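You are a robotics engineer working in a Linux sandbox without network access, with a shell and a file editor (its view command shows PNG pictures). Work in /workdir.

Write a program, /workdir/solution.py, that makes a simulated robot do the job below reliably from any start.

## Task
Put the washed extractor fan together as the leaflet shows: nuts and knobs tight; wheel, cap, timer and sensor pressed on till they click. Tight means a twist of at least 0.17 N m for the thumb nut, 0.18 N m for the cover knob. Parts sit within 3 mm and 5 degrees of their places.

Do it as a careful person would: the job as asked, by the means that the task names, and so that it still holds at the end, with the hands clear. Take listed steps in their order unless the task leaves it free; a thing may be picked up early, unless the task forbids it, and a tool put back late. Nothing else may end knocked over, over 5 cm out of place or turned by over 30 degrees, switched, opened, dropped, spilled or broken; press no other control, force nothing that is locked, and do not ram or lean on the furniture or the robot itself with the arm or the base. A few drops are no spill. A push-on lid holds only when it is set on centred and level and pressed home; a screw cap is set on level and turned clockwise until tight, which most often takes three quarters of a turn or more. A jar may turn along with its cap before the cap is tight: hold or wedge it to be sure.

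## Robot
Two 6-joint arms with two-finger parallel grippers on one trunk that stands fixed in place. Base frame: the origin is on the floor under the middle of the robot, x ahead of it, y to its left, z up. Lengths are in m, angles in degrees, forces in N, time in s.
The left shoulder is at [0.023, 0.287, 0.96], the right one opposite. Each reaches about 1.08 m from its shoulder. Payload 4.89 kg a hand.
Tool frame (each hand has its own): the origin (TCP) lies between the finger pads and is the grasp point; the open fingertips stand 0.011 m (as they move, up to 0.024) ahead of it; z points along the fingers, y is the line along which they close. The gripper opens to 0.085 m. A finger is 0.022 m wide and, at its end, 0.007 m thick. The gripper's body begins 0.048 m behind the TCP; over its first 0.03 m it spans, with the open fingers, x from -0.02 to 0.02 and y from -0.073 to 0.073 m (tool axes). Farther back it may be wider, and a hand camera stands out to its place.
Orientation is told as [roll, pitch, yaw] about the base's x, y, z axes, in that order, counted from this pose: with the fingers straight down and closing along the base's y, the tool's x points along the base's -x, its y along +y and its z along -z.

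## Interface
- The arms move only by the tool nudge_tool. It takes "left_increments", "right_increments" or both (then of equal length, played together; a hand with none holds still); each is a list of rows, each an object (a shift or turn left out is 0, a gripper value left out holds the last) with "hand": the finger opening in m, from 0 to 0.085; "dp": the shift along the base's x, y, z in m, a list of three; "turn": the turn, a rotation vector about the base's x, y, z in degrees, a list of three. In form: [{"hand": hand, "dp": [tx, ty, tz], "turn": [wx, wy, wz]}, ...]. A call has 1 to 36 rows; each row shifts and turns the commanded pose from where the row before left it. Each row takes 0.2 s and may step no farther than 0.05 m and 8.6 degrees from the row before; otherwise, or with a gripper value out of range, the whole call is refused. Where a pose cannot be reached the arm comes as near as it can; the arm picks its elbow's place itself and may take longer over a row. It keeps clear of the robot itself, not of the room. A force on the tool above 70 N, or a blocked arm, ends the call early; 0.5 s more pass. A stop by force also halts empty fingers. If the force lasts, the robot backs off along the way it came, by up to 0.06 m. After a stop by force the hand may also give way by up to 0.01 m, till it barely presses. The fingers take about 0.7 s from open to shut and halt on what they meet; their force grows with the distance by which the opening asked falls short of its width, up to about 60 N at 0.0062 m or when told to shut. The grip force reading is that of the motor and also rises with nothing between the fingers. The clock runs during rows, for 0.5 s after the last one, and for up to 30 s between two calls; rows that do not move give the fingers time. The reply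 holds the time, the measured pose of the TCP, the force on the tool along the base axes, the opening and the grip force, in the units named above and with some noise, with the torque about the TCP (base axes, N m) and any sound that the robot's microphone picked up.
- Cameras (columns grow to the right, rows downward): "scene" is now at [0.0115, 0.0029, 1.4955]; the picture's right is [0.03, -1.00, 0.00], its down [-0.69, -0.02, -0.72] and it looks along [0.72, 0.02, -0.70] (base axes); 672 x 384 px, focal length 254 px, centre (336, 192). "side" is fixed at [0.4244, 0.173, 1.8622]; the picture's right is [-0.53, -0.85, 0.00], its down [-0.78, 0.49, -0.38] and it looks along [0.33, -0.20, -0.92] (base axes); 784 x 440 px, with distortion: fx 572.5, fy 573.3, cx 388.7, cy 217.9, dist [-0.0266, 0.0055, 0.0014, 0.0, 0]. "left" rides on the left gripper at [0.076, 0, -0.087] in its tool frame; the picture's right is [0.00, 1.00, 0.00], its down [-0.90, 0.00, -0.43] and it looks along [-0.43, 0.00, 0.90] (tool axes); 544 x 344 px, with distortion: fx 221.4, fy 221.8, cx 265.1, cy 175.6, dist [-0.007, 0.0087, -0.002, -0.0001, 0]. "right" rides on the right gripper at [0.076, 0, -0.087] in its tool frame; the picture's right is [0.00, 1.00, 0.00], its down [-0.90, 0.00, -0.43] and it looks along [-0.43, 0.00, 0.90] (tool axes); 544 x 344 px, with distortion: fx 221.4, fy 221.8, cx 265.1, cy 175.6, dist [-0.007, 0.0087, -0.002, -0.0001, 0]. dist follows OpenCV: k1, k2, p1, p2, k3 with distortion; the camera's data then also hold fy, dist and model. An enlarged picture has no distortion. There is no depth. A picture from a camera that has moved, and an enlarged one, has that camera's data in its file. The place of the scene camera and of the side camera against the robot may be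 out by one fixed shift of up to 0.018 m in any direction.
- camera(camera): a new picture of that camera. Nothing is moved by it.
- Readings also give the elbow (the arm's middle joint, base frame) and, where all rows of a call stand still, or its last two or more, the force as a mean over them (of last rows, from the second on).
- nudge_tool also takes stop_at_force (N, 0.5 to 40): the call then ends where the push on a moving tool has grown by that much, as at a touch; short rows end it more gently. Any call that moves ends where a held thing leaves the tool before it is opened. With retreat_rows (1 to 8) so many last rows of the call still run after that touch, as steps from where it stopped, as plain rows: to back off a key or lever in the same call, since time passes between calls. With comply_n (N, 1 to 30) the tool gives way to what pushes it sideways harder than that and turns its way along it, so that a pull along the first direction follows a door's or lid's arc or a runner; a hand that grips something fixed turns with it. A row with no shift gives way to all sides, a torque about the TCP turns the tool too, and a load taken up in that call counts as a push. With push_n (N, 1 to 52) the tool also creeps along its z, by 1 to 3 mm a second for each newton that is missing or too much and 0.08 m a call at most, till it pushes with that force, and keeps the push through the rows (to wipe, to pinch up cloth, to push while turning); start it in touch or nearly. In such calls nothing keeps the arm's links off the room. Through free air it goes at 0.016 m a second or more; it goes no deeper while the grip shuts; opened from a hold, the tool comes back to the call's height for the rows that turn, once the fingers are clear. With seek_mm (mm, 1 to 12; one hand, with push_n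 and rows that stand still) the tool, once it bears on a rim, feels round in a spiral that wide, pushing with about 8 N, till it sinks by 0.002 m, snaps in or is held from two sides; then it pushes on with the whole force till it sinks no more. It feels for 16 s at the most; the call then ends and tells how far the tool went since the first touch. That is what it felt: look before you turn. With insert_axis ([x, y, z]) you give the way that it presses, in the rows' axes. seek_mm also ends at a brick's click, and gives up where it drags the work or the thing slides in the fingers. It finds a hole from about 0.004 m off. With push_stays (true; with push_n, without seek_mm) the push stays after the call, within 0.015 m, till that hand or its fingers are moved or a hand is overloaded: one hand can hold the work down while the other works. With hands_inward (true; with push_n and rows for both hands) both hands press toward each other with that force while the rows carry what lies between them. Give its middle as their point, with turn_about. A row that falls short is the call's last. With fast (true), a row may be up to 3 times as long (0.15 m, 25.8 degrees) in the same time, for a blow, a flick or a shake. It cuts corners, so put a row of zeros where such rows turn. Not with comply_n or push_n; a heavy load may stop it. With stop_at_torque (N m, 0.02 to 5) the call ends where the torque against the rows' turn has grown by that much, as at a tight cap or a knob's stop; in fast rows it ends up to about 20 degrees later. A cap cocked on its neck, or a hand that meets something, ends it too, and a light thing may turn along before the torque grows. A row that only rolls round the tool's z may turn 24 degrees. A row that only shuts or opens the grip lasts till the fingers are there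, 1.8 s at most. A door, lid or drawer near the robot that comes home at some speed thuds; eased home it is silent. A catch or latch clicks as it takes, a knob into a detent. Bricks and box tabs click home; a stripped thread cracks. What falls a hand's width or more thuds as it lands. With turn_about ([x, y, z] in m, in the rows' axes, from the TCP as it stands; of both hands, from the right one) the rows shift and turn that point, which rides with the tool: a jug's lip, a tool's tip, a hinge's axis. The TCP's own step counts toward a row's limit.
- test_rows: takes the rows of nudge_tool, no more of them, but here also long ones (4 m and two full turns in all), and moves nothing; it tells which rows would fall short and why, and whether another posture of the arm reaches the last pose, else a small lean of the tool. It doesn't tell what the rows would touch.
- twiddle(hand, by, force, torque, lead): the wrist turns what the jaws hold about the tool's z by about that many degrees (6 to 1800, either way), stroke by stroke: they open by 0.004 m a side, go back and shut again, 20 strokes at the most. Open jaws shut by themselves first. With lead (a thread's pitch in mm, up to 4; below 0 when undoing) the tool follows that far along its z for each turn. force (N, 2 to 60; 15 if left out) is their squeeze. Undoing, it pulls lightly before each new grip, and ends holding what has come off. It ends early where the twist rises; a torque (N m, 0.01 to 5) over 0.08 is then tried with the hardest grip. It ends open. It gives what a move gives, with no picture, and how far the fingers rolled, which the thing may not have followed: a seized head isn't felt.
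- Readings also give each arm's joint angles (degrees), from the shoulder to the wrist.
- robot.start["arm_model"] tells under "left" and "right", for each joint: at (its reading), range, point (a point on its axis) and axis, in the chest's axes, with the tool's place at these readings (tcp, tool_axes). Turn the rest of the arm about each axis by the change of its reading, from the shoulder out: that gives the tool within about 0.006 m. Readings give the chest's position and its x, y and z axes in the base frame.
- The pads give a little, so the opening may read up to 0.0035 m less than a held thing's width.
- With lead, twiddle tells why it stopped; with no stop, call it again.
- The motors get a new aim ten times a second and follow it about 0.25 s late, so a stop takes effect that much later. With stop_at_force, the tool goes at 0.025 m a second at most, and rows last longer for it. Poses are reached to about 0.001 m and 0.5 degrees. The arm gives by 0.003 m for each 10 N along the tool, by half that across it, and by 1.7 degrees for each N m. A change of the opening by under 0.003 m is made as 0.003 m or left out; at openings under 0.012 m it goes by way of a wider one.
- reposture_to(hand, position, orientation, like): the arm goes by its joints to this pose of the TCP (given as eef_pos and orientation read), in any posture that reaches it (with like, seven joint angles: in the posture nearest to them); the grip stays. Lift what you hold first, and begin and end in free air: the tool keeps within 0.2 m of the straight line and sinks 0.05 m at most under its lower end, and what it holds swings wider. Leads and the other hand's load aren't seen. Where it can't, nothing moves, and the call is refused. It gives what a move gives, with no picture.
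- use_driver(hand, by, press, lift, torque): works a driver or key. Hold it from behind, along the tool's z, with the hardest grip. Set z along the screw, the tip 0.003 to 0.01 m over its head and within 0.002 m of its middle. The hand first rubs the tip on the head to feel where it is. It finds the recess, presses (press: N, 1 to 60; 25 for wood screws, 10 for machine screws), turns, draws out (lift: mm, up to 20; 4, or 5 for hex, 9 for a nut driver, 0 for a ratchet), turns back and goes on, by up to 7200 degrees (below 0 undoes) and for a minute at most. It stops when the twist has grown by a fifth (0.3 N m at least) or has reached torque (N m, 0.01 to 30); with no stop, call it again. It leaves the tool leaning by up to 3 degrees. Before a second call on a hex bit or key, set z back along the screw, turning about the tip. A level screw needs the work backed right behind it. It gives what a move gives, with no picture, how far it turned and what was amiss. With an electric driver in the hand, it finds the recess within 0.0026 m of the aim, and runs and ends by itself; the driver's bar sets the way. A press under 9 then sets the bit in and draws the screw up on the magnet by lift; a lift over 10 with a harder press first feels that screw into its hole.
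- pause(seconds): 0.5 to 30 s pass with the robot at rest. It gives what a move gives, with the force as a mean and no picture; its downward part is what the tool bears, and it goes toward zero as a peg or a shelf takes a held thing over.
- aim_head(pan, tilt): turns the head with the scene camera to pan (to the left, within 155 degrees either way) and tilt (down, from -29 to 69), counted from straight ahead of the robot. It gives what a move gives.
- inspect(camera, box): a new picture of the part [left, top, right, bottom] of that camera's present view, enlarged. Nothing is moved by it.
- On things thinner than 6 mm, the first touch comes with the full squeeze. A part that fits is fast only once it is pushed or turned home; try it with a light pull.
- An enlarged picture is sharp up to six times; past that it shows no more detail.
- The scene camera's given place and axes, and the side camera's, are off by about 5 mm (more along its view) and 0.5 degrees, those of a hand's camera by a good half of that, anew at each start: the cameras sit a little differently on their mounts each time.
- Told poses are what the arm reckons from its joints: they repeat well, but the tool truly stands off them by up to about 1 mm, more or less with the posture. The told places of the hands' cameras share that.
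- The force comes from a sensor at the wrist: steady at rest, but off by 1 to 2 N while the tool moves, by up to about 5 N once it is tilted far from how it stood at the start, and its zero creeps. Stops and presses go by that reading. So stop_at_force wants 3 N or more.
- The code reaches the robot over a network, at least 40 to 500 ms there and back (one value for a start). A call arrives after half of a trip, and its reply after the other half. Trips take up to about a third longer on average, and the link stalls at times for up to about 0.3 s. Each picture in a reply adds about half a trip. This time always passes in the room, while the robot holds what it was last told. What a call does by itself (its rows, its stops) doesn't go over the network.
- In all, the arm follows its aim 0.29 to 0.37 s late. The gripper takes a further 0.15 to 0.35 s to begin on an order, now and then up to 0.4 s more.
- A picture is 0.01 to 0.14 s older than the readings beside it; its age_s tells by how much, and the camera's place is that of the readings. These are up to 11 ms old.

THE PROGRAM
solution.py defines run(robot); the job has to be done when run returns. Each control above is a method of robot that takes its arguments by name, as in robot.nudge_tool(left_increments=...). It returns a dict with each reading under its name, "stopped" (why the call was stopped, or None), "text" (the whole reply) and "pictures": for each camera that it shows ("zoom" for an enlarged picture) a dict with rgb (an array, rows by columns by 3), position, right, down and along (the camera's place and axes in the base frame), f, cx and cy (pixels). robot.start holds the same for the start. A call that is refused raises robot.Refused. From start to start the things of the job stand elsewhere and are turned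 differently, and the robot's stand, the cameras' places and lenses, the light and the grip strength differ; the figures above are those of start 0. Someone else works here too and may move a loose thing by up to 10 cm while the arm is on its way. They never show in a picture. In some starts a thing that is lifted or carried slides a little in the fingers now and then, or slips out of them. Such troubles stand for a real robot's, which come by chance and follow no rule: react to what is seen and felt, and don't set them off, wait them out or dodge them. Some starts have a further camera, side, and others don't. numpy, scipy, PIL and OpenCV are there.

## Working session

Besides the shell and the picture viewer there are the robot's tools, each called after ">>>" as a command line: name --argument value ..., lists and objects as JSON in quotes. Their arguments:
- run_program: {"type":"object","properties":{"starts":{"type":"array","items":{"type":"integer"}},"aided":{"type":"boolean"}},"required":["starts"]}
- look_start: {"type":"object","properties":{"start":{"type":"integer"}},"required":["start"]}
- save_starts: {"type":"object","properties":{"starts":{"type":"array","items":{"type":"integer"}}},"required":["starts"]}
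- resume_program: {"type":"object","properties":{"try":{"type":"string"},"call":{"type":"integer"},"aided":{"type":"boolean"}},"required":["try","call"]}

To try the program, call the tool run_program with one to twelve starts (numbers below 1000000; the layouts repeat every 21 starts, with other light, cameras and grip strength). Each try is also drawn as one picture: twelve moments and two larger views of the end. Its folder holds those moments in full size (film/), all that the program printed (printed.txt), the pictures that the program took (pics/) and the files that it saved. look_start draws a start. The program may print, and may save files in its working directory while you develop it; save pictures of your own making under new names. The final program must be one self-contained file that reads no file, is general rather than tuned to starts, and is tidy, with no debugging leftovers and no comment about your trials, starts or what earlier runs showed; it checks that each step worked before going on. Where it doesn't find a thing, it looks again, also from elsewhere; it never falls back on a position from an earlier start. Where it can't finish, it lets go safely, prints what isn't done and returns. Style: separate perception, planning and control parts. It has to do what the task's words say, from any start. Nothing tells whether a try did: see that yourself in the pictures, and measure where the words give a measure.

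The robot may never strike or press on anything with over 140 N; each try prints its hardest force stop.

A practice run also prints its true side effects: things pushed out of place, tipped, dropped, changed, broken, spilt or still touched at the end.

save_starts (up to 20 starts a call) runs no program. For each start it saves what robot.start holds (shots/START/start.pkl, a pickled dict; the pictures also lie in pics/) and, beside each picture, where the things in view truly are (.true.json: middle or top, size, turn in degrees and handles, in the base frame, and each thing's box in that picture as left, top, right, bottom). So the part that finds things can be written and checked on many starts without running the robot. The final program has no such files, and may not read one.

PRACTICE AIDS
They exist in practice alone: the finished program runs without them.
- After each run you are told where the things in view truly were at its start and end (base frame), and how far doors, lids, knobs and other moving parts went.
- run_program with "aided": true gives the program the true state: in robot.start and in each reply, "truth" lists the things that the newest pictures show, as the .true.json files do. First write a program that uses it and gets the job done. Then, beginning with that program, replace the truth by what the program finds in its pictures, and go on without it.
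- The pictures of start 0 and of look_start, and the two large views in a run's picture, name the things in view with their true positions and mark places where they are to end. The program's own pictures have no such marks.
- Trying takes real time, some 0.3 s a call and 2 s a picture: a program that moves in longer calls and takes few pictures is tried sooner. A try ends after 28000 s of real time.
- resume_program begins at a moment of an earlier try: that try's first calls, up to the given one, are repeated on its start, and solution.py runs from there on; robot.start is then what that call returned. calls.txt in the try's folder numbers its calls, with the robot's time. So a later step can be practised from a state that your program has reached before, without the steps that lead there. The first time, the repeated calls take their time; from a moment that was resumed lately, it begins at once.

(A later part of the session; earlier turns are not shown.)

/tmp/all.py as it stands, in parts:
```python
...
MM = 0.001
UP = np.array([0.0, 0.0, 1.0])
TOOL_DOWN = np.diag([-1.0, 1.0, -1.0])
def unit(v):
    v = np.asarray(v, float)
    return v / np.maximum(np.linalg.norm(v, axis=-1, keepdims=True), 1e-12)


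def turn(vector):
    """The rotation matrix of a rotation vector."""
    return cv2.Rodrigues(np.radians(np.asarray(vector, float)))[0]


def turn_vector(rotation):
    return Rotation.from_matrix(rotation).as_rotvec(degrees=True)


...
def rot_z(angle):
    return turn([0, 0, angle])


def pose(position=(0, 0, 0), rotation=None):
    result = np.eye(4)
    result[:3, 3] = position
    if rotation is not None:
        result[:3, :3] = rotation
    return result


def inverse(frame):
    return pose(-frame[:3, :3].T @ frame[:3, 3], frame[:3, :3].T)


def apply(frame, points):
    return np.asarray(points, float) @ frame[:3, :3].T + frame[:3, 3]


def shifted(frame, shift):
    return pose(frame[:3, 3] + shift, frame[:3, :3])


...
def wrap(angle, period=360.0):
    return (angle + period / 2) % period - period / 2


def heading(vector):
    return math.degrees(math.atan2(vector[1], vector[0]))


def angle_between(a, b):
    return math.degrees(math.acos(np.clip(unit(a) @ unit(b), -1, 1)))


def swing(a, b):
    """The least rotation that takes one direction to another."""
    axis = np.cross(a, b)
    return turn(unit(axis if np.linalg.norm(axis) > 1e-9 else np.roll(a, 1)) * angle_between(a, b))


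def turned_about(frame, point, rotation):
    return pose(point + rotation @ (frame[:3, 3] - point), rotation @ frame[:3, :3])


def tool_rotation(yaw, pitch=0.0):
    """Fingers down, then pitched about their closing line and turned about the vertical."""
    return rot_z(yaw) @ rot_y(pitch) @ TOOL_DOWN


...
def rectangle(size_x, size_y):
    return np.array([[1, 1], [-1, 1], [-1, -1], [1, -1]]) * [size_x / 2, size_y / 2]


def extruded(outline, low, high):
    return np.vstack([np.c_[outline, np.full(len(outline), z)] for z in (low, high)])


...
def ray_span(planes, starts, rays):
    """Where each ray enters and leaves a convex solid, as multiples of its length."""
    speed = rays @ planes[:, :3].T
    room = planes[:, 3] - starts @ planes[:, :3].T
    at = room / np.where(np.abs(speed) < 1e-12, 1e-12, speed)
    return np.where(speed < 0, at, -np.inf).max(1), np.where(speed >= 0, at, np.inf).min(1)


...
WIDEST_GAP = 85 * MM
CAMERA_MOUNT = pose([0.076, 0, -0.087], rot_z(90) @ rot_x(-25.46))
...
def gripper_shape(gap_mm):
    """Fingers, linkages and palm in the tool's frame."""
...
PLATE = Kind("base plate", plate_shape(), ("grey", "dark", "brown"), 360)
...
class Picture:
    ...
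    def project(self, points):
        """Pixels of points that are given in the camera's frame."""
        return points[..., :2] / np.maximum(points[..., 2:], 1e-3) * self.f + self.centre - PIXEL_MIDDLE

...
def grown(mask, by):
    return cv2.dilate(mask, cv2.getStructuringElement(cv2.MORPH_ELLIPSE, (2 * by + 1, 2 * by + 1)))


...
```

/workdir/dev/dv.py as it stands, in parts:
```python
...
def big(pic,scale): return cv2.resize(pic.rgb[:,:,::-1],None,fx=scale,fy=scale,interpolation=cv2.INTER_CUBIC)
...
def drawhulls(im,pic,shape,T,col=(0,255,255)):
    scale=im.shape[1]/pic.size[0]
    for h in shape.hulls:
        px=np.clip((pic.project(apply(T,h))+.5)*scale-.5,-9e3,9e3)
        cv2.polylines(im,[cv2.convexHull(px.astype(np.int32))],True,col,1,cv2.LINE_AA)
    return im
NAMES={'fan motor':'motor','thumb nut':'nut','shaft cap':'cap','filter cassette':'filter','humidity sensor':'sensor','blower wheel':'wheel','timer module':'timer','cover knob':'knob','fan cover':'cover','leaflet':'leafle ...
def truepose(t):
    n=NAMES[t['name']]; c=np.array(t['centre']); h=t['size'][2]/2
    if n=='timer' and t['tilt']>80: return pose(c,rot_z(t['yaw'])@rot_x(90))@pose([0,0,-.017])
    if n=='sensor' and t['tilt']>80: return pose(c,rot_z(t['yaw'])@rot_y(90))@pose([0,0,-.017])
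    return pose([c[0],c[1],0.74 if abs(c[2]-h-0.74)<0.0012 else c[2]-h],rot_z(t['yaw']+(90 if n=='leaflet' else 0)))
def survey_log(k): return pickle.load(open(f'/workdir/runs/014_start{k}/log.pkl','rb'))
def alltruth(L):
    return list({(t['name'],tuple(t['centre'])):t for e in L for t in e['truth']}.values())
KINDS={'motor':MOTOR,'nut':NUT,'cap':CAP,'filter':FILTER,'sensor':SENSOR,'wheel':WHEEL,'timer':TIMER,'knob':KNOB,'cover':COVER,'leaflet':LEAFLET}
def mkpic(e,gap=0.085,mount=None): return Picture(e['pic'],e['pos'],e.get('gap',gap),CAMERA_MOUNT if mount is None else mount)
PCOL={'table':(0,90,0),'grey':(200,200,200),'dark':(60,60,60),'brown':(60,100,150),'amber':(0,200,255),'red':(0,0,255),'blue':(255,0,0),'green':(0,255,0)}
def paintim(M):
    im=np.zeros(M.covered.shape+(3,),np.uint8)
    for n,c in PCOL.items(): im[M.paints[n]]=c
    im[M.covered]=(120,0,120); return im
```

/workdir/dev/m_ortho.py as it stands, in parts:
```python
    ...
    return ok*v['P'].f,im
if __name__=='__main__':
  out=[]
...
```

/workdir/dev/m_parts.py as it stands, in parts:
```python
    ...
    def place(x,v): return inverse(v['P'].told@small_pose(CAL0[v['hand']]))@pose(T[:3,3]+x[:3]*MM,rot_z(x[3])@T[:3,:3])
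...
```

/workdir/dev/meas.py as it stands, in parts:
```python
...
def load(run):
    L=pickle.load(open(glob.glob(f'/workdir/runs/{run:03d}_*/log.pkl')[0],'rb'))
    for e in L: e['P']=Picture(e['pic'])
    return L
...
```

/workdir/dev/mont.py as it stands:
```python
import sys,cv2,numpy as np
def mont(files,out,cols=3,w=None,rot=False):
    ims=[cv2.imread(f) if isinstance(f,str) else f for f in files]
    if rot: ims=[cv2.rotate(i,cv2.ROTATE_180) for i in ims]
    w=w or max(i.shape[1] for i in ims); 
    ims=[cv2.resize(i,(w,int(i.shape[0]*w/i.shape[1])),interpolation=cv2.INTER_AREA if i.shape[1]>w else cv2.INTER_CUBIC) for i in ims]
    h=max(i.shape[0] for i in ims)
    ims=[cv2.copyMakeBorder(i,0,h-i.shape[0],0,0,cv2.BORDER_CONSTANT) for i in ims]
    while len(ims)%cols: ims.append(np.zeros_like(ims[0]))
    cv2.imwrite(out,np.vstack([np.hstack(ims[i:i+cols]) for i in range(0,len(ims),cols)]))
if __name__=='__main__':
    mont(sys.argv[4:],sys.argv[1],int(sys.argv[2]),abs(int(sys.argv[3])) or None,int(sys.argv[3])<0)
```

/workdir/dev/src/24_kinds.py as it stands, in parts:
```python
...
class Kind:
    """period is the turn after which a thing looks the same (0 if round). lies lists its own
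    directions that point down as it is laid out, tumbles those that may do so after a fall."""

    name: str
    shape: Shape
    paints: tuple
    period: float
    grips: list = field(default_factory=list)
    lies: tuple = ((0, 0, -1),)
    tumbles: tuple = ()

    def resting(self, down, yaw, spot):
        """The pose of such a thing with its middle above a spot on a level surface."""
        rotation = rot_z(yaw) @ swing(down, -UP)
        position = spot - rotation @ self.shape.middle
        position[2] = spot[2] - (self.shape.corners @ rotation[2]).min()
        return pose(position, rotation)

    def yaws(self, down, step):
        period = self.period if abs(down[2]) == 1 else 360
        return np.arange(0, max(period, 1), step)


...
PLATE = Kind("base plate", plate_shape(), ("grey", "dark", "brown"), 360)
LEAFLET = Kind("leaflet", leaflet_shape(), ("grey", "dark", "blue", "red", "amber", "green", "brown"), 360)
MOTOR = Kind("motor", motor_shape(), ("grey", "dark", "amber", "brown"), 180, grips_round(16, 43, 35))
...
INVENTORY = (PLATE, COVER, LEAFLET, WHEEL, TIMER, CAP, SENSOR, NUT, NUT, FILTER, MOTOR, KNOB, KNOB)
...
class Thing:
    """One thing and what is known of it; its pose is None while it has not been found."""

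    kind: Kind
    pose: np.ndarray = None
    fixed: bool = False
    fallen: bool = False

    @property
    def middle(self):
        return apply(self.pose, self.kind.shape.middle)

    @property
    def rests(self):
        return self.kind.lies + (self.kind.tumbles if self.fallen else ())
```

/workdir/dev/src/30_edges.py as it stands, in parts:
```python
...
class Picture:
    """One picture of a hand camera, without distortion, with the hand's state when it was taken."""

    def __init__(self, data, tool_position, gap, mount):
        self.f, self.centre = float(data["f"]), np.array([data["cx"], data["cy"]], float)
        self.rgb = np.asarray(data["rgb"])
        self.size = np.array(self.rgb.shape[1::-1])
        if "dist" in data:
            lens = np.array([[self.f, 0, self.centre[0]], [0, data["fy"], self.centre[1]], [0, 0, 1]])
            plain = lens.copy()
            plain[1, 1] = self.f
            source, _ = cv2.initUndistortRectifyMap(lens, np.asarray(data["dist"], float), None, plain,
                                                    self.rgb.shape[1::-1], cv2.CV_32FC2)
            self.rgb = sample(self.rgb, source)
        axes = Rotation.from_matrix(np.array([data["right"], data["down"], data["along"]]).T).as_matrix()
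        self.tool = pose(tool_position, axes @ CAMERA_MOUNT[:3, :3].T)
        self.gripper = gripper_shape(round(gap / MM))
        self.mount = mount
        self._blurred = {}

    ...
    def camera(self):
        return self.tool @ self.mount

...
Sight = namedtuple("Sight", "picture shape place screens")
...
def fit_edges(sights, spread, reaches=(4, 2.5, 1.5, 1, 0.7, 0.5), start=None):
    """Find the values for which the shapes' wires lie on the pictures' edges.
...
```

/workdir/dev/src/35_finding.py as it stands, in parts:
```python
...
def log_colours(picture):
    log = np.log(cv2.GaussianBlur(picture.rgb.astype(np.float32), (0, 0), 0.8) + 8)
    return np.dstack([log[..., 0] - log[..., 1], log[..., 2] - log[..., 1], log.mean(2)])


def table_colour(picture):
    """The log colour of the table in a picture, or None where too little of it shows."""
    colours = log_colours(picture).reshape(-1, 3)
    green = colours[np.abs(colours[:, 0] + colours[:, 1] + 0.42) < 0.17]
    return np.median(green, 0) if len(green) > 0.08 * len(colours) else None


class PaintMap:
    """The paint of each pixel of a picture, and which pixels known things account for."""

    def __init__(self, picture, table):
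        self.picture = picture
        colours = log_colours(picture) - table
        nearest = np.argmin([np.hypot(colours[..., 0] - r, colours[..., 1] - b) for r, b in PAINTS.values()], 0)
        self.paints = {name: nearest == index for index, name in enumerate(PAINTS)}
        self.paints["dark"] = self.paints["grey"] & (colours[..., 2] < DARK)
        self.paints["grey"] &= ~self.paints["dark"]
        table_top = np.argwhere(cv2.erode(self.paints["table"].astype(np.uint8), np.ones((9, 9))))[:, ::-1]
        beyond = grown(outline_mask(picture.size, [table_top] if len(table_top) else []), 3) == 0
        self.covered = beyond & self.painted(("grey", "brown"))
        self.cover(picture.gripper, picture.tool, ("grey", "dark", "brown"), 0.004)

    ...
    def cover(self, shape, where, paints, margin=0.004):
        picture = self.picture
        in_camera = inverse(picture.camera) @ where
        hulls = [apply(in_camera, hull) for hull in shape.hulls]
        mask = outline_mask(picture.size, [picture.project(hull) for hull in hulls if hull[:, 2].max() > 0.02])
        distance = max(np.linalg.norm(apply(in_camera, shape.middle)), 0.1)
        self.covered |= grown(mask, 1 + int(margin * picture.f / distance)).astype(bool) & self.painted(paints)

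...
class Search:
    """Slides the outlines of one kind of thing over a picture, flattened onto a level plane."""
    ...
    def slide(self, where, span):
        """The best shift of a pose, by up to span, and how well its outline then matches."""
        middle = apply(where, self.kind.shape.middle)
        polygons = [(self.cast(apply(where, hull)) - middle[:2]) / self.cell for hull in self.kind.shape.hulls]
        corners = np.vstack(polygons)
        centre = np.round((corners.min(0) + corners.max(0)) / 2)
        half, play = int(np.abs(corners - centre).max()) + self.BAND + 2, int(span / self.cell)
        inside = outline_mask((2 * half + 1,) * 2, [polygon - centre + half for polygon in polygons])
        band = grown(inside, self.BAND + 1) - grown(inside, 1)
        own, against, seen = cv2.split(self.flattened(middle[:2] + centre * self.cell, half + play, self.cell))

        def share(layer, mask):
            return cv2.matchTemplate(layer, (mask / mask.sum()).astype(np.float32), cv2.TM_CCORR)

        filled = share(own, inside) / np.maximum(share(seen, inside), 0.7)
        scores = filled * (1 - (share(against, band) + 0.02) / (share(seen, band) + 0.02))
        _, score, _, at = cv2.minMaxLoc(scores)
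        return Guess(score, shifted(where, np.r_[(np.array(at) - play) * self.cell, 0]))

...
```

```bash
cd /workdir/dev; cat > src/50_reach.py <<'E'


# ======================================================================================
# Planning: where an arm reaches
# ======================================================================================

ROLL_LIMIT = 165.0

Posture = namedtuple("Posture", "slack roll bearing wrist")
Posture.__doc__ = "Reach to spare, the last joint's turn, the arm's heading, and the middles of the wrist's housings."


class Linkage:
    """The kinematics of one arm with its elbow up; the methods take stacks of tool poses."""

    def __init__(self, model, chest):
        points, axes, tcp = apply(chest, model["point"]), np.array(model["axis"]), apply(chest, model["tcp"])
        self.base = points[0]
        links = np.array([points[3] - points[1], points[4] - points[3]])
        self.span = np.linalg.norm(np.cross(links, axes[1]), axis=1).sum()
        self.offset = (points[5] - self.base) @ axes[1]
        self.wrist = abs((tcp - points[5]) @ axes[5])
        self.hand = abs((tcp - points[5]) @ axes[6])

    def posture(self, tools):
        ahead = tools[..., :3, 2]
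        centre = tools[..., :3, 3] - self.hand * ahead
        away = centre - self.base
        distance = np.maximum(np.hypot(away[..., 0], away[..., 1]), abs(self.offset))
        bearing = np.arctan2(away[..., 1], away[..., 0]) - np.arcsin(self.offset / distance)
        left = np.stack([-np.sin(bearing), np.cos(bearing), np.zeros_like(bearing)], -1)
        outward = unit(np.cross(ahead, left))
        knuckle = centre - self.wrist * outward
        forearm_end = knuckle - self.offset * left
        roll = np.arctan2(*((tools[..., :3, axis] * outward).sum(-1) * sign for axis, sign in ((1, 1), (0, -1))))
        return Posture(self.span - np.linalg.norm(forearm_end - self.base, axis=-1), np.degrees(roll),
                       np.degrees(bearing), np.stack([centre, knuckle, forearm_end], -2))

    def leaned(self, tools, slack=0.008):
        """The poses, with the tool pointed outward where it takes that to reach them."""
        tools = np.array(tools)
        for _ in range(8):
            posture = self.posture(tools)
            bearing, lean = np.radians(posture.bearing), np.clip(slack - posture.slack, 0, 0.05) / self.hand
            axis = np.stack([np.sin(bearing), -np.cos(bearing), np.zeros_like(bearing)], -1)
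            tools[..., :3, :3] = Rotation.from_rotvec(axis * lean[..., None]).as_matrix() @ tools[..., :3, :3]
        return tools

    def facing(self, position, roll=0.0):
        """The pose with the fingers straight down and the last joint at this angle."""
        return pose(position, tool_rotation(self.posture(pose(position, TOOL_DOWN)).bearing - roll))

    def tilt_and_yaw(self, tool):
        """A tool's rotation as a lean after a yaw, the yaw counted so that the last joint can follow it."""
        lean, posture = swing(-UP, tool[:3, 2]), self.posture(tool)
        yaw, near = heading(-(lean.T @ tool[:3, 0])), posture.bearing - posture.roll
        return np.r_[turn_vector(lean), near + wrap(yaw - near)]

    def between(self, start, end, step, turn_step):
        """Poses from one to another, both included, no farther apart than these steps."""
        first, last = self.tilt_and_yaw(start), self.tilt_and_yaw(end)
        shift = end[:3, 3] - start[:3, 3]
        count = math.ceil(max(np.linalg.norm(shift) / step, np.linalg.norm(last - first) / turn_step, 1))
        parts = np.linspace(0, 1, count + 1)
        angles = first + parts[:, None] * (last - first)
        return np.array([pose(start[:3, 3] + part * shift, turn(now[:3]) @ tool_rotation(now[3]))
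                         for part, now in zip(parts, angles)])
E
python - <<'E'
from dv import *
for k in (0,14):
    s=pickle.load(open(f'/workdir/shots/{k}/start.pkl','rb'))
    for h in ('left','right'):
        L=Linkage(s['arm_model'][h],pose(s['chest position'],np.array(s['chest axes']).T))
        T=pose(s[h+'_eef_pos'],TOOL_DOWN); p=L.posture(T)
        print(h,L.base,L.span,L.offset,L.wrist,L.hand,p.slack,p.roll,p.bearing,s[h+'_joint angles'])
print(p.wrist)
for z in (.764,.85,.91,.95,1.01): print(z,[round(r,3) for r in np.arange(.8,1,.001) if L.posture(pose([.06+r,-.42,z],TOOL_DOWN)).slack>0][-1])
Ts=np.array([pose([.06+r,-.42,.9],tool_rotation(40)) for r in (.8,.92,1.0,1.05)])
Tl=L.leaned(Ts); print(L.posture(Tl).slack,[angle_between(t[:3,2],-UP) for t in Tl],Tl[:,0,2])
print(L.posture(L.facing([.8,0,.9],100)).roll, L.tilt_and_yaw(L.facing([.8,0,.9],-160)), L.leaned(Ts[2]).shape)
B=L.between(L.facing([.8,0,.9],160),pose([.7,-.3,.8],tool_rotation(150,40)),.04,8); print(L.posture(B).roll)
E
```

```text
left [0.06 0.42 0.96] 0.8171070230124273 -0.13394438 0.10000986999999997 0.24204928 0.24633223394013248 -15.437172983789768 -15.437172983789768 [15.4, 6.4, 0.0, 91.5, 97.9, 90.0, 15.5]
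right [ 0.06 -0.42  0.96] 0.817038279253534 0.13393673999999997 0.09999689000000003 0.24196064 0.2533955960615496 1.6285292126850477 1.6285292126850477 [1.6, 5.4, 0.0, 92.9, 98.4, 90.0, 1.7]
left [0.06 0.42 0.96] 0.8170401488238683 -0.13402891999999997 0.10000472999999997 0.24209112 0.21618763616721537 -17.274327169940648 -17.274327169940648 [17.3, 8.0, 0.0, 85.4, 93.3, 90.0, 17.2]
right [ 0.06 -0.42  0.96] 0.8171255946922534 0.13403333999999997 0.09996219000000008 0.2420290800000002 0.2750277512742315 -23.941383941704544 -23.941383941704544 [-23.9, 6.7, 0.0, 96.9, 103.6, 90.0, -23.9]
[[ 0.599 -0.513  1.289]
 [ 0.508 -0.472  1.289]
 [ 0.454 -0.595  1.289]]
0.764 0.925
0.85 0.916
0.91 0.904
0.95 0.893
1.01 0.873
[0.105 0.009 0.008 0.008] [0.0, 5.012044804152451, 24.27155745769967, 40.904441202615715] [0.    0.086 0.407 0.649]
100.0 [  0.      0.      0.    180.511] (4, 4)
[ 160.     151.956  143.897  135.823  127.734  119.63   111.51   103.374   95.221   87.051   78.864   70.66    62.437   54.196   45.936   37.657   29.359   21.04    12.701    4.342   -4.039  -12.442
  -20.866  -29.312  -37.781  -46.273  -54.787  -63.324  -71.885  -80.469  -89.075  -97.705 -106.357 -115.032 -123.729 -132.447 -141.185 -149.944]
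```

```bash
cd /workdir/dev; python - <<'E'
import re
s=open('src/30_edges.py').read()
s=s.replace('''    def __init__(self, data, tool_position, gap, mount):
''','''    def __init__(self, data, tool_position, gap, eye):
''').replace('''        self.mount = mount
''','''        self.eye = eye
''').replace("return self.tool @ self.mount","return self.tool @ self.eye.mount")
open('src/30_edges.py','w').write(s)
s=open('src/35_finding.py').read()
s=s.replace('''    def __init__(self, picture, table):
        self.picture = picture
        colours = log_colours(picture) - table
''','''    def __init__(self, picture):
        self.picture = picture
        colours = log_colours(picture) - picture.eye.table
''').replace("np.maximum(share(seen, inside), 0.7)","np.maximum(share(seen, inside), self.kind.shows)")
open('src/35_finding.py','w').write(s)
s=open('src/24_kinds.py').read()
s=s.replace('''    directions that point down as it is laid out, tumbles those that may do so after a fall."""''','''    directions that point down as it is laid out, tumbles those that may do so after a fall.
    shows is the part of its outline that has to be in sight against the table to find it."""''')
s=s.replace('''    tumbles: tuple = ()
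''','''    tumbles: tuple = ()
    shows: float = 0.7
''').replace('''"amber", "green", "brown"), 360)''','''"amber", "green", "brown"), 360, shows=0.1)''')
open('src/24_kinds.py','w').write(s)
s=open('dv.py').read()
s=s.replace("def mkpic(e,gap=0.085,mount=None): return Picture(e['pic'],e['pos'],e.get('gap',gap),CAMERA_MOUNT if mount is None else mount)",
'''class FakeEye:
    def __init__(s): s.mount=CAMERA_MOUNT; s.table=None
def mkpic(e,eye,gap=0.085):
    p=Picture(e['pic'],e['pos'],e.get('gap',gap),eye)
    if 'dist' in e['pic']:
        c=table_colour(p)
        if c is not None: eye.table=c
    return p''')
open('dv.py','w').write(s)
E
cat > src/40_world.py <<'E'


# ======================================================================================
# Perception: what is known of the things on the table
# ======================================================================================

TABLE_HEIGHT = 0.74
TABLE_MIDDLE, TABLE_SPAN = np.array([0.85, 0.0, 0.0]), 0.75
ASTRAY = 0.13
LIKELY, SURE = 0.45, 0.5


def slid(kind, where, values):
    """A pose shifted on the level by two values in mm and turned about its middle by a third."""
    turned = turned_about(where, apply(where, kind.shape.middle), rot_z(values[2]))
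    return shifted(turned, [values[0] * MM, values[1] * MM, 0])


def lookalikes(kind, where):
    """The poses that are hard to tell from this one by the outline alone."""
    turns = {30: (0, 10, -10), 360: (0, 180)}.get(kind.period, (0,)) if abs(where[2, 2]) > 0.9 else (0, 90, 180, 270)
    return [slid(kind, where, (0, 0, angle)) for angle in turns]


class World:
    """The things, their poses, and the ways to bring these up to date from pictures."""

    def __init__(self):
        self.floor = TABLE_HEIGHT
        self.things = [Thing(kind) for kind in INVENTORY]
        self.plate = self.things[0]

    def of_kind(self, kind):
        return [thing for thing in self.things if thing.kind is kind]

    def standing(self):
        """The things whose place is known and that no hand holds."""
        return [thing for thing in self.things if thing.pose is not None and thing.held is None]

    def screens(self, picture, subject, point):
        """Whatever but the subject may hide the surroundings of a point in a picture."""
        into = inverse(picture.camera)
        sight = unit(apply(into, point))
        screens = [(picture.gripper, into @ picture.tool, 0.002)]
        for thing in self.things:
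            if thing is not subject and thing.pose is not None:
                where = into @ (thing.pose if thing.held is None else picture.tool @ thing.held)
                aside = np.linalg.norm(np.cross(apply(where, thing.kind.shape.middle), sight))
                if aside < thing.kind.shape.radius + subject.kind.shape.radius:
                    screens.append((thing.kind.shape, where, 0.0005 if thing.fixed else 0.002))
        return screens

    def fit_level(self, thing, guesses, picture, reaches):
        """Of some guesses at a resting thing's pose, the one that best fits a picture's edges."""
        kind, into, results = thing.kind, inverse(picture.camera), []
        for guess in guesses:
            screens = self.screens(picture, thing, apply(guess, kind.shape.middle))
            sight = Sight(picture, kind.shape, lambda values, at=guess: into @ slid(kind, at, values), screens)
            fit = fit_edges([sight], [reaches[0] * 2, reaches[0] * 2, 10], reaches)
            results.append((fit, slid(kind, guess, fit.values)))
        return max(results, key=lambda result: result[0].evidence)

    def find(self, thing, paint_maps, centre, span):
        """Search the unexplained parts of some pictures for a thing."""
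        kind, patches = thing.kind, []
        for paint_map in paint_maps:
            found = Search(paint_map, kind, self.floor).find(centre, span, thing.rests)
            patches += [(guesses, paint_map.picture) for guesses in found if guesses[0].score > LIKELY]
        best, first = 0.0, max(4.0, kind.shape.radius / MM / 10)
        for guesses, picture in sorted(patches, key=lambda patch: -patch[0][0].score)[:6]:
            poses = [guess.pose for guess in guesses[:4] if guess.score > 0.8 * guesses[0].score]
            fit, where = self.fit_level(thing, poses, picture, np.geomspace(first, 1.5, 5))
            merit = fit.support * guesses[0].score * math.sqrt(fit.share)
            if fit.support > SURE and merit > best:
                best, thing.pose = merit, where
            if VERBOSE: print('  ', kind.name, np.round(apply(where, kind.shape.middle)[:2], 3), round(heading(where[:3, 0])), f'score {guesses[0].score:.2f} support {fit.support:.2f} share {fit.share:.2f} merit {merit:.2f}')
        return best > 0
VERBOSE = False
E
sed -i 's/    fallen: bool = False/    fallen: bool = False\n    held: np.ndarray = None/' src/24_kinds.py
cat > t_survey.py <<'E'
from dv import *
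import dv
def go(k,verbose=False):
    dv.VERBOSE=verbose
    L=survey_log(k); eyes={h:FakeEye() for h in ('left','right')}
    pics=[mkpic(e,eyes[e['hand']]) for e in L[:8]]; T=alltruth(L)
    W=World(); maps=[PaintMap(p) for p in pics]; out=[]; t0=time.time()
    for th in W.things:
        if W.find(th,maps,TABLE_MIDDLE,TABLE_SPAN):
            for m in maps: m.cover(th.kind.shape,th.pose,th.kind.paints,0.008)
            c=[t for t in T if KINDS[NAMES[t['name']]] is th.kind]
            if c: out.append(f"{th.kind.name[:5]} {min(np.linalg.norm(np.array(t['centre'][:2])-th.middle[:2]) for t in c)*1000:.0f}")
            else: out.append(f"plate {th.middle[:2]} {heading(th.pose[:3,0]):.0f}")
        else: out.append(th.kind.name+' NONE')
    print(k,' | '.join(out),f'{time.time()-t0:.0f}s')
    return W,maps
if __name__=='__main__':
    for k in sys.argv[2:]: go(int(k),sys.argv[1]=='v')
E
python t_survey.py v 1
```

```text
   base plate [0.816 0.052] 0 score 0.89 support 0.70 share 0.51 merit 0.45
   base plate [0.817 0.052] 0 score 0.89 support 0.69 share 0.57 merit 0.46
   base plate [0.815 0.056] 0 score 0.87 support 0.68 share 0.55 merit 0.44
   base plate [0.816 0.055] -1 score 0.87 support 0.68 share 0.43 merit 0.39
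   base plate [1.165 0.038] 4 score 0.86 support 0.51 share 0.35 merit 0.26
   base plate [0.813 0.049] 0 score 0.82 support 0.64 share 0.55 merit 0.39
   cover [0.844 0.337] 156 score 0.92 support 0.77 share 0.37 merit 0.43
   cover [0.85  0.339] 155 score 0.91 support 0.86 share 0.57 merit 0.59
   cover [0.848 0.34 ] 155 score 0.90 support 0.87 share 0.54 merit 0.57
   cover [0.849 0.341] 155 score 0.86 support 0.86 share 0.46 merit 0.50
   cover [0.849 0.329] 161 score 0.76 support 0.38 share 0.35 merit 0.17
   cover [0.849 0.34 ] 155 score 0.72 support 0.79 share 0.56 merit 0.43
   leaflet [ 1.187 -0.035] 180 score 0.83 support 0.00 share 0.00 merit 0.00
   leaflet [1.306 0.07 ] -86 score 0.82 support 0.71 share 0.22 merit 0.27
   leaflet [1.243 0.174] -46 score 0.66 support 0.67 share 0.39 merit 0.27
   wheel [ 0.811 -0.32 ] 0 score 0.96 support 0.85 share 0.82 merit 0.74
   wheel [ 0.81  -0.319] 0 score 0.94 support 0.78 share 0.85 merit 0.68
   wheel [ 0.812 -0.317] 0 score 0.94 support 0.76 share 0.86 merit 0.66
   wheel [ 0.81  -0.316] 0 score 0.93 support 0.67 share 0.84 merit 0.57
   wheel [ 0.81  -0.314] 0 score 0.93 support 0.69 share 0.64 merit 0.51
   wheel [ 0.809 -0.312] 0 score 0.89 support 0.63 share 0.87 merit 0.52
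   timer [ 0.726 -0.134] 134 score 0.88 support 0.66 share 0.95 merit 0.57
   timer [ 0.73  -0.132] -53 score 0.87 support 0.86 share 0.79 merit 0.67
   timer [ 0.727 -0.132] 127 score 0.87 support 0.72 share 0.91 merit 0.60
   timer [ 0.726 -0.135] 125 score 0.86 support 0.79 share 0.92 merit 0.65
   timer [ 0.727 -0.128] 124 score 0.85 support 0.84 share 0.86 merit 0.66
   timer [ 0.73  -0.128] -59 score 0.79 support 0.75 share 0.93 merit 0.57
   cap [ 0.859 -0.16 ] 0 score 0.76 support 0.69 share 0.42 merit 0.34
   cap [ 0.859 -0.155] 0 score 0.63 support 0.74 share 0.26 merit 0.24
   cap [ 0.858 -0.158] 0 score 0.60 support 0.68 share 0.81 merit 0.36
   cap [ 0.858 -0.155] 0 score 0.59 support 0.69 share 0.81 merit 0.37
   cap [ 0.858 -0.159] 0 score 0.55 support 0.82 share 0.81 merit 0.41
   cap [ 0.861 -0.158] 0 score 0.53 support 0.58 share 0.81 merit 0.28
   sensor [0.672 0.095] -134 score 0.83 support 0.72 share 0.66 merit 0.49
   sensor [0.668 0.092] -133 score 0.83 support 0.65 share 0.66 merit 0.44
   sensor [0.669 0.096] -134 score 0.83 support 0.68 share 0.66 merit 0.46
   sensor [0.668 0.092] -133 score 0.76 support 0.74 share 0.65 merit 0.45
   sensor [0.67  0.094] 47 score 0.74 support 0.59 share 0.61 merit 0.34
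   sensor [0.666 0.202] 0 score 0.71 support 0.75 share 0.60 merit 0.41
   thumb nut [ 0.873 -0.11 ] 15 score 0.91 support 0.97 share 0.08 merit 0.25
   thumb nut [0.668 0.206] 0 score 0.86 support 0.81 share 0.61 merit 0.55
   thumb nut [0.672 0.208] 0 score 0.85 support 0.88 share 0.61 merit 0.59
   thumb nut [ 0.868 -0.106] 0 score 0.84 support 0.78 share 0.37 merit 0.40
   thumb nut [ 0.87  -0.109] 0 score 0.84 support 0.79 share 0.35 merit 0.39
   thumb nut [ 0.871 -0.115] 0 score 0.82 support 0.50 share 0.52 merit 0.29
   thumb nut [ 0.873 -0.11 ] 15 score 0.91 support 0.97 share 0.08 merit 0.25
   thumb nut [ 0.868 -0.106] 0 score 0.84 support 0.78 share 0.37 merit 0.40
   thumb nut [ 0.87  -0.109] 0 score 0.84 support 0.79 share 0.35 merit 0.39
   thumb nut [ 0.871 -0.115] 0 score 0.82 support 0.50 share 0.52 merit 0.29
   thumb nut [ 0.871 -0.114] 0 score 0.81 support 0.49 share 0.61 merit 0.31
   thumb nut [ 0.871 -0.114] 15 score 0.80 support 0.57 share 0.61 merit 0.36
   filter [ 0.684 -0.37 ] 132 score 0.91 support 0.61 share 0.74 merit 0.47
   filter [ 0.685 -0.37 ] 134 score 0.90 support 0.66 share 0.74 merit 0.51
   filter [ 0.684 -0.371] 133 score 0.87 support 0.57 share 0.81 merit 0.45
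   filter [0.958 0.047] 45 score 0.70 support 0.47 share 0.74 merit 0.29
   filter [ 0.689 -0.366] 132 score 0.68 support 0.63 share 0.51 merit 0.31
   filter [0.954 0.047] 73 score 0.66 support 0.44 share 0.74 merit 0.25
   motor [0.95  0.049] 62 score 0.84 support 0.74 share 0.69 merit 0.52
   motor [0.949 0.048] 63 score 0.82 support 0.70 share 0.65 merit 0.46
   motor [0.948 0.047] 63 score 0.79 support 0.68 share 0.57 merit 0.40
   motor [0.948 0.052] 63 score 0.79 support 0.74 share 0.66 merit 0.47
   motor [0.946 0.047] 63 score 0.77 support 0.67 share 0.61 merit 0.40
   motor [0.947 0.046] 63 score 0.75 support 0.67 share 0.72 merit 0.42
   knob [0.637 0.297] 2 score 0.86 support 0.56 share 0.35 merit 0.28
   knob [0.672 0.407] 0 score 0.78 support 0.36 share 0.38 merit 0.17
   knob [0.64  0.298] 0 score 0.77 support 0.80 share 0.66 merit 0.50
   knob [0.676 0.401] 0 score 0.77 support 0.80 share 0.66 merit 0.50
   knob [0.677 0.4  ] 16 score 0.77 support 0.81 share 0.66 merit 0.50
   knob [0.64  0.297] 14 score 0.74 support 0.75 share 0.66 merit 0.45
   knob [0.637 0.297] 2 score 0.86 support 0.56 share 0.35 merit 0.28
   knob [0.64  0.298] 0 score 0.77 support 0.80 share 0.66 merit 0.50
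   knob [0.64  0.297] 14 score 0.74 support 0.75 share 0.66 merit 0.45
   knob [0.635 0.301] 16 score 0.69 support 0.39 share 0.33 merit 0.16
   knob [0.636 0.294] 14 score 0.67 support 0.78 share 0.67 merit 0.43
1 plate [0.817 0.052] -0 | cover 3 | leafl 234 | wheel 1 | timer 3 | cap 1 | senso 5 | thumb 4 | thumb 8 | filte 2 | motor 3 | knob 4 | knob 4 15s
```

```bash
cd /workdir/dev; python - <<'E'
s=open('src/24_kinds.py').read()
s=s.replace('''    shows: float = 0.7
''','''    shows: float = 0.7
    faces_robot: bool = False
''').replace("shows=0.1)","\n               shows=0.1, faces_robot=True)").replace("360, \n","360,\n")
s=s.replace('''        period = self.period if abs(down[2]) == 1 else 360
''','''        if self.faces_robot:
            return np.arange(-40, 41, 5)
        period = self.period if abs(down[2]) == 1 else 360
''')
open('src/24_kinds.py','w').write(s)
E
cat > /tmp/t.py <<'E'
from t_survey import *
import dv
ims=[]
for k in (1,2):
    L=survey_log(k); eyes={h:FakeEye() for h in ('left','right')}
    pics=[mkpic(e,eyes[e['hand']]) for e in L[:8]]; T=alltruth(L)
    W=World(); maps=[PaintMap(p) for p in pics]
    for th in W.things[:3]:
        dv.VERBOSE=th.kind is LEAFLET
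        if W.find(th,maps,TABLE_MIDDLE,TABLE_SPAN) and th.kind is not LEAFLET:
            for m in maps: m.cover(th.kind.shape,th.pose,th.kind.paints,0.008)
    t=[t for t in T if t['name']=='leaflet'][0]; print(t['centre'],t['yaw']+90)
    for i in (1,4,7):
        p=pics[i]; im=big(p,1); im2=paintim(maps[i])
        drawhulls(im2,p,LEAFLET.shape,inverse(p.camera)@truepose(t))
        if th.pose is not None: drawhulls(im2,p,LEAFLET.shape,inverse(p.camera)@th.pose,(255,255,0))
        if k==1: ims+= [im,im2]
mont(ims,'/tmp/a.png',2)
E
PYTHONPATH=$PYTHONPATH:/workdir/dev python /tmp/t.py
```

```text
   leaflet [ 1.136 -0.053] 28 score 0.66 support 0.27 share 0.32 merit 0.10
   leaflet [ 1.139 -0.069] 37 score 0.61 support 0.34 share 0.21 merit 0.10
   leaflet [1.209 0.129] -42 score 0.55 support 0.34 share 0.39 merit 0.12
[1.195, -0.055, 0.873] 4.0
   leaflet [ 1.119 -0.016] 11 score 0.83 support 0.83 share 0.34 merit 0.40
   leaflet [ 1.121 -0.019] 11 score 0.81 support 0.97 share 0.31 merit 0.44
   leaflet [0.779 0.884] -3 score 0.67 support 0.23 share 0.34 merit 0.09
   leaflet [ 1.108 -0.039] 29 score 0.58 support 0.28 share 0.35 merit 0.10
   leaflet [1.142 0.139] -40 score 0.53 support 0.25 share 0.38 merit 0.08
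   leaflet [1.054 0.008] -41 score 0.47 support 0.22 share 0.29 merit 0.06
[1.119, -0.021, 0.873] 11.0
```

View /tmp/a.png

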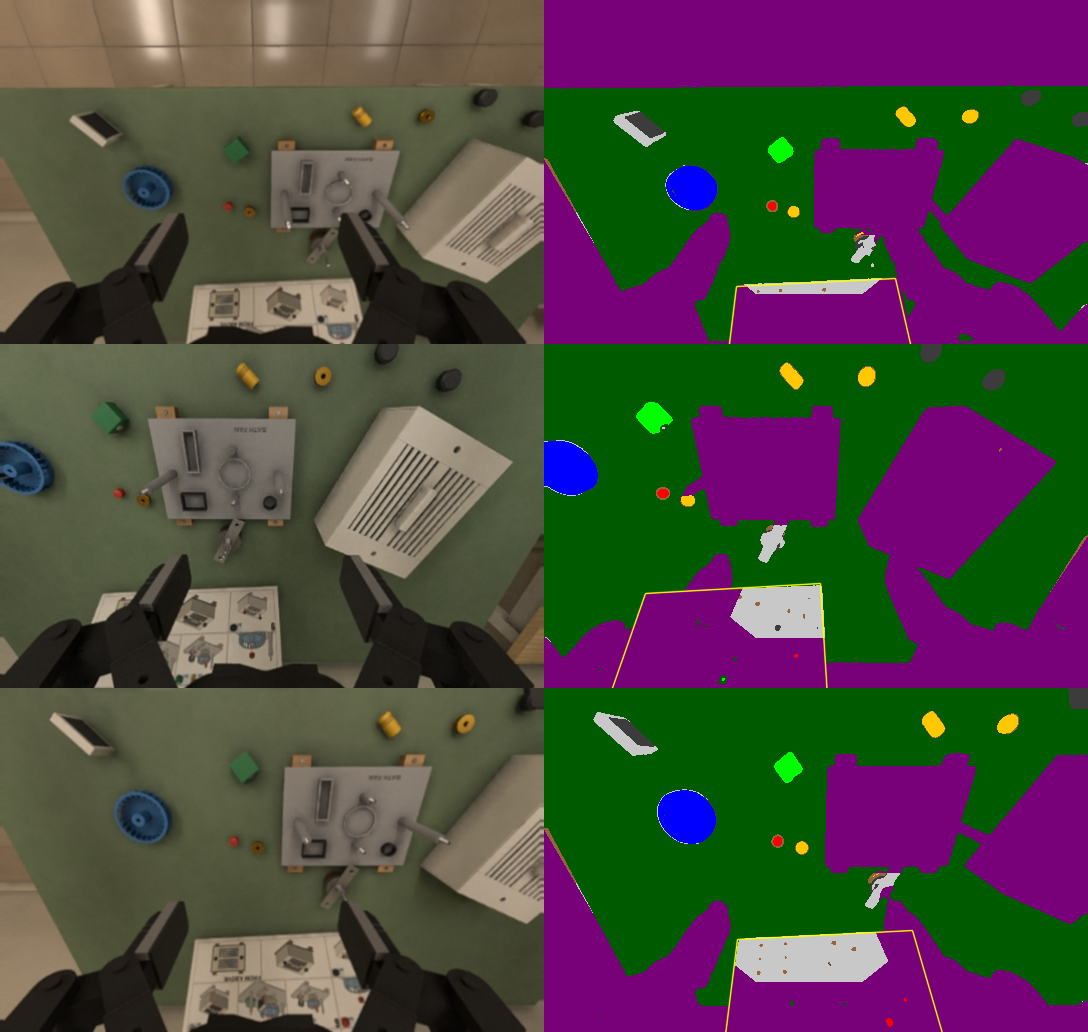

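```bash
cd /workdir/dev; cat > src/52_relief.py <<'E'


# ======================================================================================
# Planning: room for the hand
# ======================================================================================

LEAST_ROOM, AMPLE_ROOM = 2.5 * MM, 4.5 * MM
BODY_RADIUS, WRIST_RADIUS = 0.045, 0.07
BODY_AXIS = np.array([[0, 0, -z] for z in (0.11, 0.145, 0.18, 0.215)])


def surface_points(hulls, spacing):
    points = []
    for hull in hulls:
        for a, b, c in hull[ConvexHull(hull).simplices]:
            steps = np.linspace(0, 1, int(2 * max(np.linalg.norm([a - b, b - c, c - a], axis=1)) / spacing) + 2)
            u, v = (grid.reshape(-1, 1) for grid in np.meshgrid(steps, steps))
            points.append(a + u * (b - a) + (1 - u) * v * (c - a))
    points = np.vstack(points)
    return np.vstack(hulls + [points[np.unique(np.round(points / spacing), axis=0, return_index=True)[1]]])


@lru_cache(None)
def hand_points(gap_mm):
    """Points on the fingers, and on the bulkier parts up to the camera, with the further room each wants."""
    hulls = gripper_shape(gap_mm).hulls
    camera = [extruded(rectangle(36, 36) + (84, 0), -116, -78) * MM,
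              extruded(rectangle(60, 36) + (45, 0), -130, -100) * MM]
    fingers, bulk = surface_points(hulls[1:5], 0.006), surface_points(hulls[:1] + hulls[5:] + camera, 0.01)
    return np.vstack([fingers, bulk]), np.r_[np.zeros(len(fingers)), np.full(len(bulk), 1.5 * MM)]


@lru_cache(None)
def outer_points(shape):
    return surface_points(shape.hulls, max(shape.radius / 6, 0.008))


def carried(tools, points):
    """Points of the tool's frame for each of a stack of its poses."""
    return points @ tools[:, :3, :3].transpose(0, 2, 1) + tools[:, None, :3, 3]


@lru_cache(256)
def height_patch(shape, pose_bytes):
    """The first cell and the heights of the patch of the table that a shape stands over."""
    where = np.frombuffer(pose_bytes).reshape(4, 4)
    into, patches = inverse(where), []
    for (outer, inner), hull in zip(shape.solids, shape.hulls):
        cells = Relief.cells(apply(where, hull))
        first, last = cells.min(0), cells.max(0) + 1
        spots = np.mgrid[first[0]:last[0], first[1]:last[1]].reshape(2, -1).T * MM + Relief.CORNER
        starts, rays = apply(into, np.c_[spots, np.zeros(len(spots))]), into[None, :3, 2]
        bottom, top = ray_span(outer, starts, rays)
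        hit = bottom < top
        if inner is not None:
            hole_bottom, hole_top = ray_span(inner, starts, rays)
            hit &= (hole_bottom > bottom) | (hole_top < top)
        patches.append((first, np.where(hit, top, 0).reshape(last - first).astype(np.float32)))
    return patches


class Relief:
    """The height of whatever stands on each square millimetre of the table."""

    CORNER, SIZE = np.array([0.3, -0.9]), np.array([1100, 1800])

    def __init__(self, floor, things):
        self.heights = np.full(self.SIZE, floor, np.float32)
        self._widened = {}
        for thing in things:
            for (row, column), patch in height_patch(thing.kind.shape, thing.pose.tobytes()):
                part = self.heights[row:row + patch.shape[0], column:column + patch.shape[1]]
                np.maximum(part, patch, out=part)

    @classmethod
    def cells(cls, points):
        return np.clip(((points[..., :2] - cls.CORNER) / MM + 0.5).astype(int), 0, cls.SIZE - 1)

    def under(self, points, radius):
        """The greatest height within a radius of each point."""
        stride = 1 if radius < 0.01 else 4
        if radius not in self._widened:
            coarse = cv2.dilate(self.heights, np.ones((stride, stride)), anchor=(0, 0))[::stride, ::stride]
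            self._widened[radius] = grown(coarse, round(radius / MM / stride))
        cells = self.cells(points) // stride
        return self._widened[radius][cells[..., 0], cells[..., 1]]

    def room(self, points):
        """How far each point is clear of things, up to 6 mm; room above them counts double."""
        return np.max([np.minimum(radius, 2 * (points[..., 2] - self.under(points, radius)))
                       for radius in (0.001, 0.003, 0.004, 0.006)], 0)

    def arm_above(self, tools, posture):
        """How far the hand's body and the wrist are above things, for each pose."""
        balls = ((carried(tools, BODY_AXIS), BODY_RADIUS), (posture.wrist, WRIST_RADIUS))
        return np.min([(at[..., 2] - radius - self.under(at, radius)).min(1) for at, radius in balls], 0)

    def hand_room(self, tools, posture, gap):
        points, extra = hand_points(round(gap / MM))
        return np.minimum((self.room(carried(tools, points)) - extra).min(1), self.arm_above(tools, posture))
E
sed -i 's/"""The first cell and the heights of the patch of the table that a shape stands over."""/"""For each solid of a shape the first cell and the heights of the patch that it stands over."""/; s/height_patch(/height_patches(/' src/52_relief.py
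cat > src/38_eye.py <<'E'


class Eye:
    """The camera on one hand: its mount, as far as it is known, and how it sees the table's green."""

    def __init__(self, robot, arm):
        self.robot, self.arm = robot, arm
        self.mount = CAMERA_MOUNT
        data = robot.start["pictures"][arm.side]
        self.lens = self._picture(data)
        self.table = table_colour(self.lens)

    def _picture(self, data):
        return Picture(data, self.arm.tool[:3, 3], self.arm.gap, self)

    def wide(self):
        picture = self._picture(self.robot.camera(camera=self.arm.side)["pictures"][self.arm.side])
        table = table_colour(picture)
        self.table = self.table if table is None else table
        return picture

    def zoom(self, points, margin):
        """An enlarged picture of some points and so much round them."""
        size = self.lens.size
        seen = apply(inverse(self.arm.tool @ self.mount), points)
        pixels = np.clip(self.lens.project(seen), 0, size)
        extent = np.ptp(pixels, axis=0) + 2 * margin * self.lens.f / max(np.median(seen[:, 2]), 0.05)
        half = size / 2 * np.clip((extent / size).max(), 1 / 6, 1)
        middle = np.clip((pixels.min(0) + pixels.max(0)) / 2, half, size - half)
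        box = [int(round(edge)) for edge in (*(middle - half), *(middle + half))]
        return self._picture(self.robot.inspect(camera=self.arm.side, box=box)["pictures"]["zoom"])
E
cat > src/60_arm.py <<'E'


# ======================================================================================
# Control: one arm
# ======================================================================================

MOST_ROWS = 36
STEP, TURN_STEP = 0.04, 8.0
STILL = {"dp": [0, 0, 0]}


class Setback(Exception):
    """A step did not go as planned."""


class Arm:
    """Moves one arm and keeps its latest readings. bias is how far the tool stands off its told place."""

    def __init__(self, robot, side):
        self.robot, self.side, self.reply = robot, side, robot.start
        chest = pose(robot.start["chest position"], np.array(robot.start["chest axes"]).T)
        self.linkage = Linkage(robot.start["arm_model"][side], chest)
        self.outward = np.sign(self.linkage.base[1])
        self.bias = np.zeros(3)
        self.eye = Eye(robot, self)

    def reading(self, name):
        return np.array(self.reply[f"{self.side}_{name}"], float)

    @property
    def tool(self):
        rotation = Rotation.from_euler("xyz", self.reading("orientation"), degrees=True).as_matrix()
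        return pose(self.reading("eef_pos") + self.bias, rotation @ TOOL_DOWN)

    @property
    def gap(self):
        return float(self.reading("finger_gap"))

    def heard(self, *sounds):
        return any(sound in line for line in self.reply["text"].splitlines() if "heard" in line for sound in sounds)

    def play(self, rows, **options):
        """Run rows, in as many calls as it takes; tells whether something stopped them."""
        for first in range(0, len(rows), MOST_ROWS):
            increments = {f"{self.side}_increments": rows[first:first + MOST_ROWS]}
            self.reply = self.robot.nudge_tool(**increments, **options)
            if self.reply["stopped"]:
                return True
        return False

    @staticmethod
    def rows(poses):
        return [{"dp": (b[:3, 3] - a[:3, 3]).tolist(), "turn": turn_vector(b[:3, :3] @ a[:3, :3].T).tolist()}
                for a, b in zip(poses, poses[1:])]

    def rows_to(self, target, step):
        return self.rows(self.linkage.between(self.tool, target, step, TURN_STEP))

    def miss(self, target):
        """The distance and the angle by which the tool is off a pose."""
        off = inverse(target) @ self.tool
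        return np.linalg.norm(off[:3, 3]), np.linalg.norm(turn_vector(off[:3, :3]))

    def follow(self, poses, gap=None):
        """Go through free air along poses that begin with the present one."""
        rows = self.rows(poses) + [STILL]
        if gap is not None:
            rows = [dict(rows[0], hand=gap)] + rows[1:] + [STILL] * (5 - len(rows))
        stopped = self.play(rows)
        distance, angle = self.miss(poses[-1])
        if stopped or distance > 0.006 or angle > 4:
            raise Setback(f"the {self.side} arm fell short ({self.reply['stopped'] or 'out of reach'})")

    def glide(self, target, gap=None, step=STEP):
        self.follow(self.linkage.between(self.tool, target, step, TURN_STEP), gap)

    def settle(self, target, within=0.3 * MM):
        """Get to a pose close by as exactly as the joints allow."""
        for _ in range(5):
            distance, angle = self.miss(target)
            if math.hypot(*(self.tool - target)[:2, 3]) < within and distance < 0.001 and angle < 0.4:
                return
            self.glide(target, step=0.01)

    def feel(self, target, force):
        """Go slowly to a pose; tells whether the tool touched something on the way."""
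        return self.play(self.rows_to(target, 0.003) + [STILL], stop_at_force=force)

    def set_gap(self, gap):
        self.play([{"hand": float(np.clip(gap, 0, WIDEST_GAP))}, STILL, STILL])
E
python - <<'E'
from dv import *
print([len(hand_points(g)[0]) for g in (0,30,70)],{k.name:len(outer_points(k.shape)) for k in set(INVENTORY)})
L=survey_log(1);T=alltruth(L)
th=[Thing(KINDS[NAMES[t['name']]],truepose(t)) for t in T]+[Thing(PLATE,pose([.816,.052,.764]))]
for i in range(2):
    t=time.time(); R=Relief(.74,th); print(time.time()-t)
t=time.time(); R.room(np.zeros((5,3))); print(time.time()-t)
t=time.time(); R.under(np.zeros((5,3)),.1); print(time.time()-t)
s=pickle.load(open(f'/workdir/shots/0/start.pkl','rb')); Lk=Linkage(s['arm_model']['left'],pose(s['chest position']))
Ts=np.array([Lk.facing([.8,.1,.85],r) for r in range(-180,180)]*5)
t=time.time(); r=R.hand_room(Ts,Lk.posture(Ts),.03); print(time.time()-t,r[:360:20])
cv2.imwrite('/tmp/a.png',cv2.applyColorMap(np.uint8(np.clip((R.heights[200:1000,350:1450]-.74)/.15,0,1)**.5*255),cv2.COLORMAP_JET))
E
```

```text
[811, 912, 888] {'thumb nut': 110, 'sensor': 186, 'cover': 229, 'timer': 154, 'filter': 162, 'knob': 147, 'cap': 167, 'wheel': 612, 'leaflet': 236, 'base plate': 855, 'motor': 361}
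0.09294700622558594
0.0067026615142822266
0.054380178451538086
0.017702579498291016
0.3828318119049072 [-0.002 -0.02   0.003  0.005  0.005  0.005  0.005  0.005  0.003 -0.009 -0.02   0.003  0.005  0.005  0.005  0.005  0.005  0.003]
```

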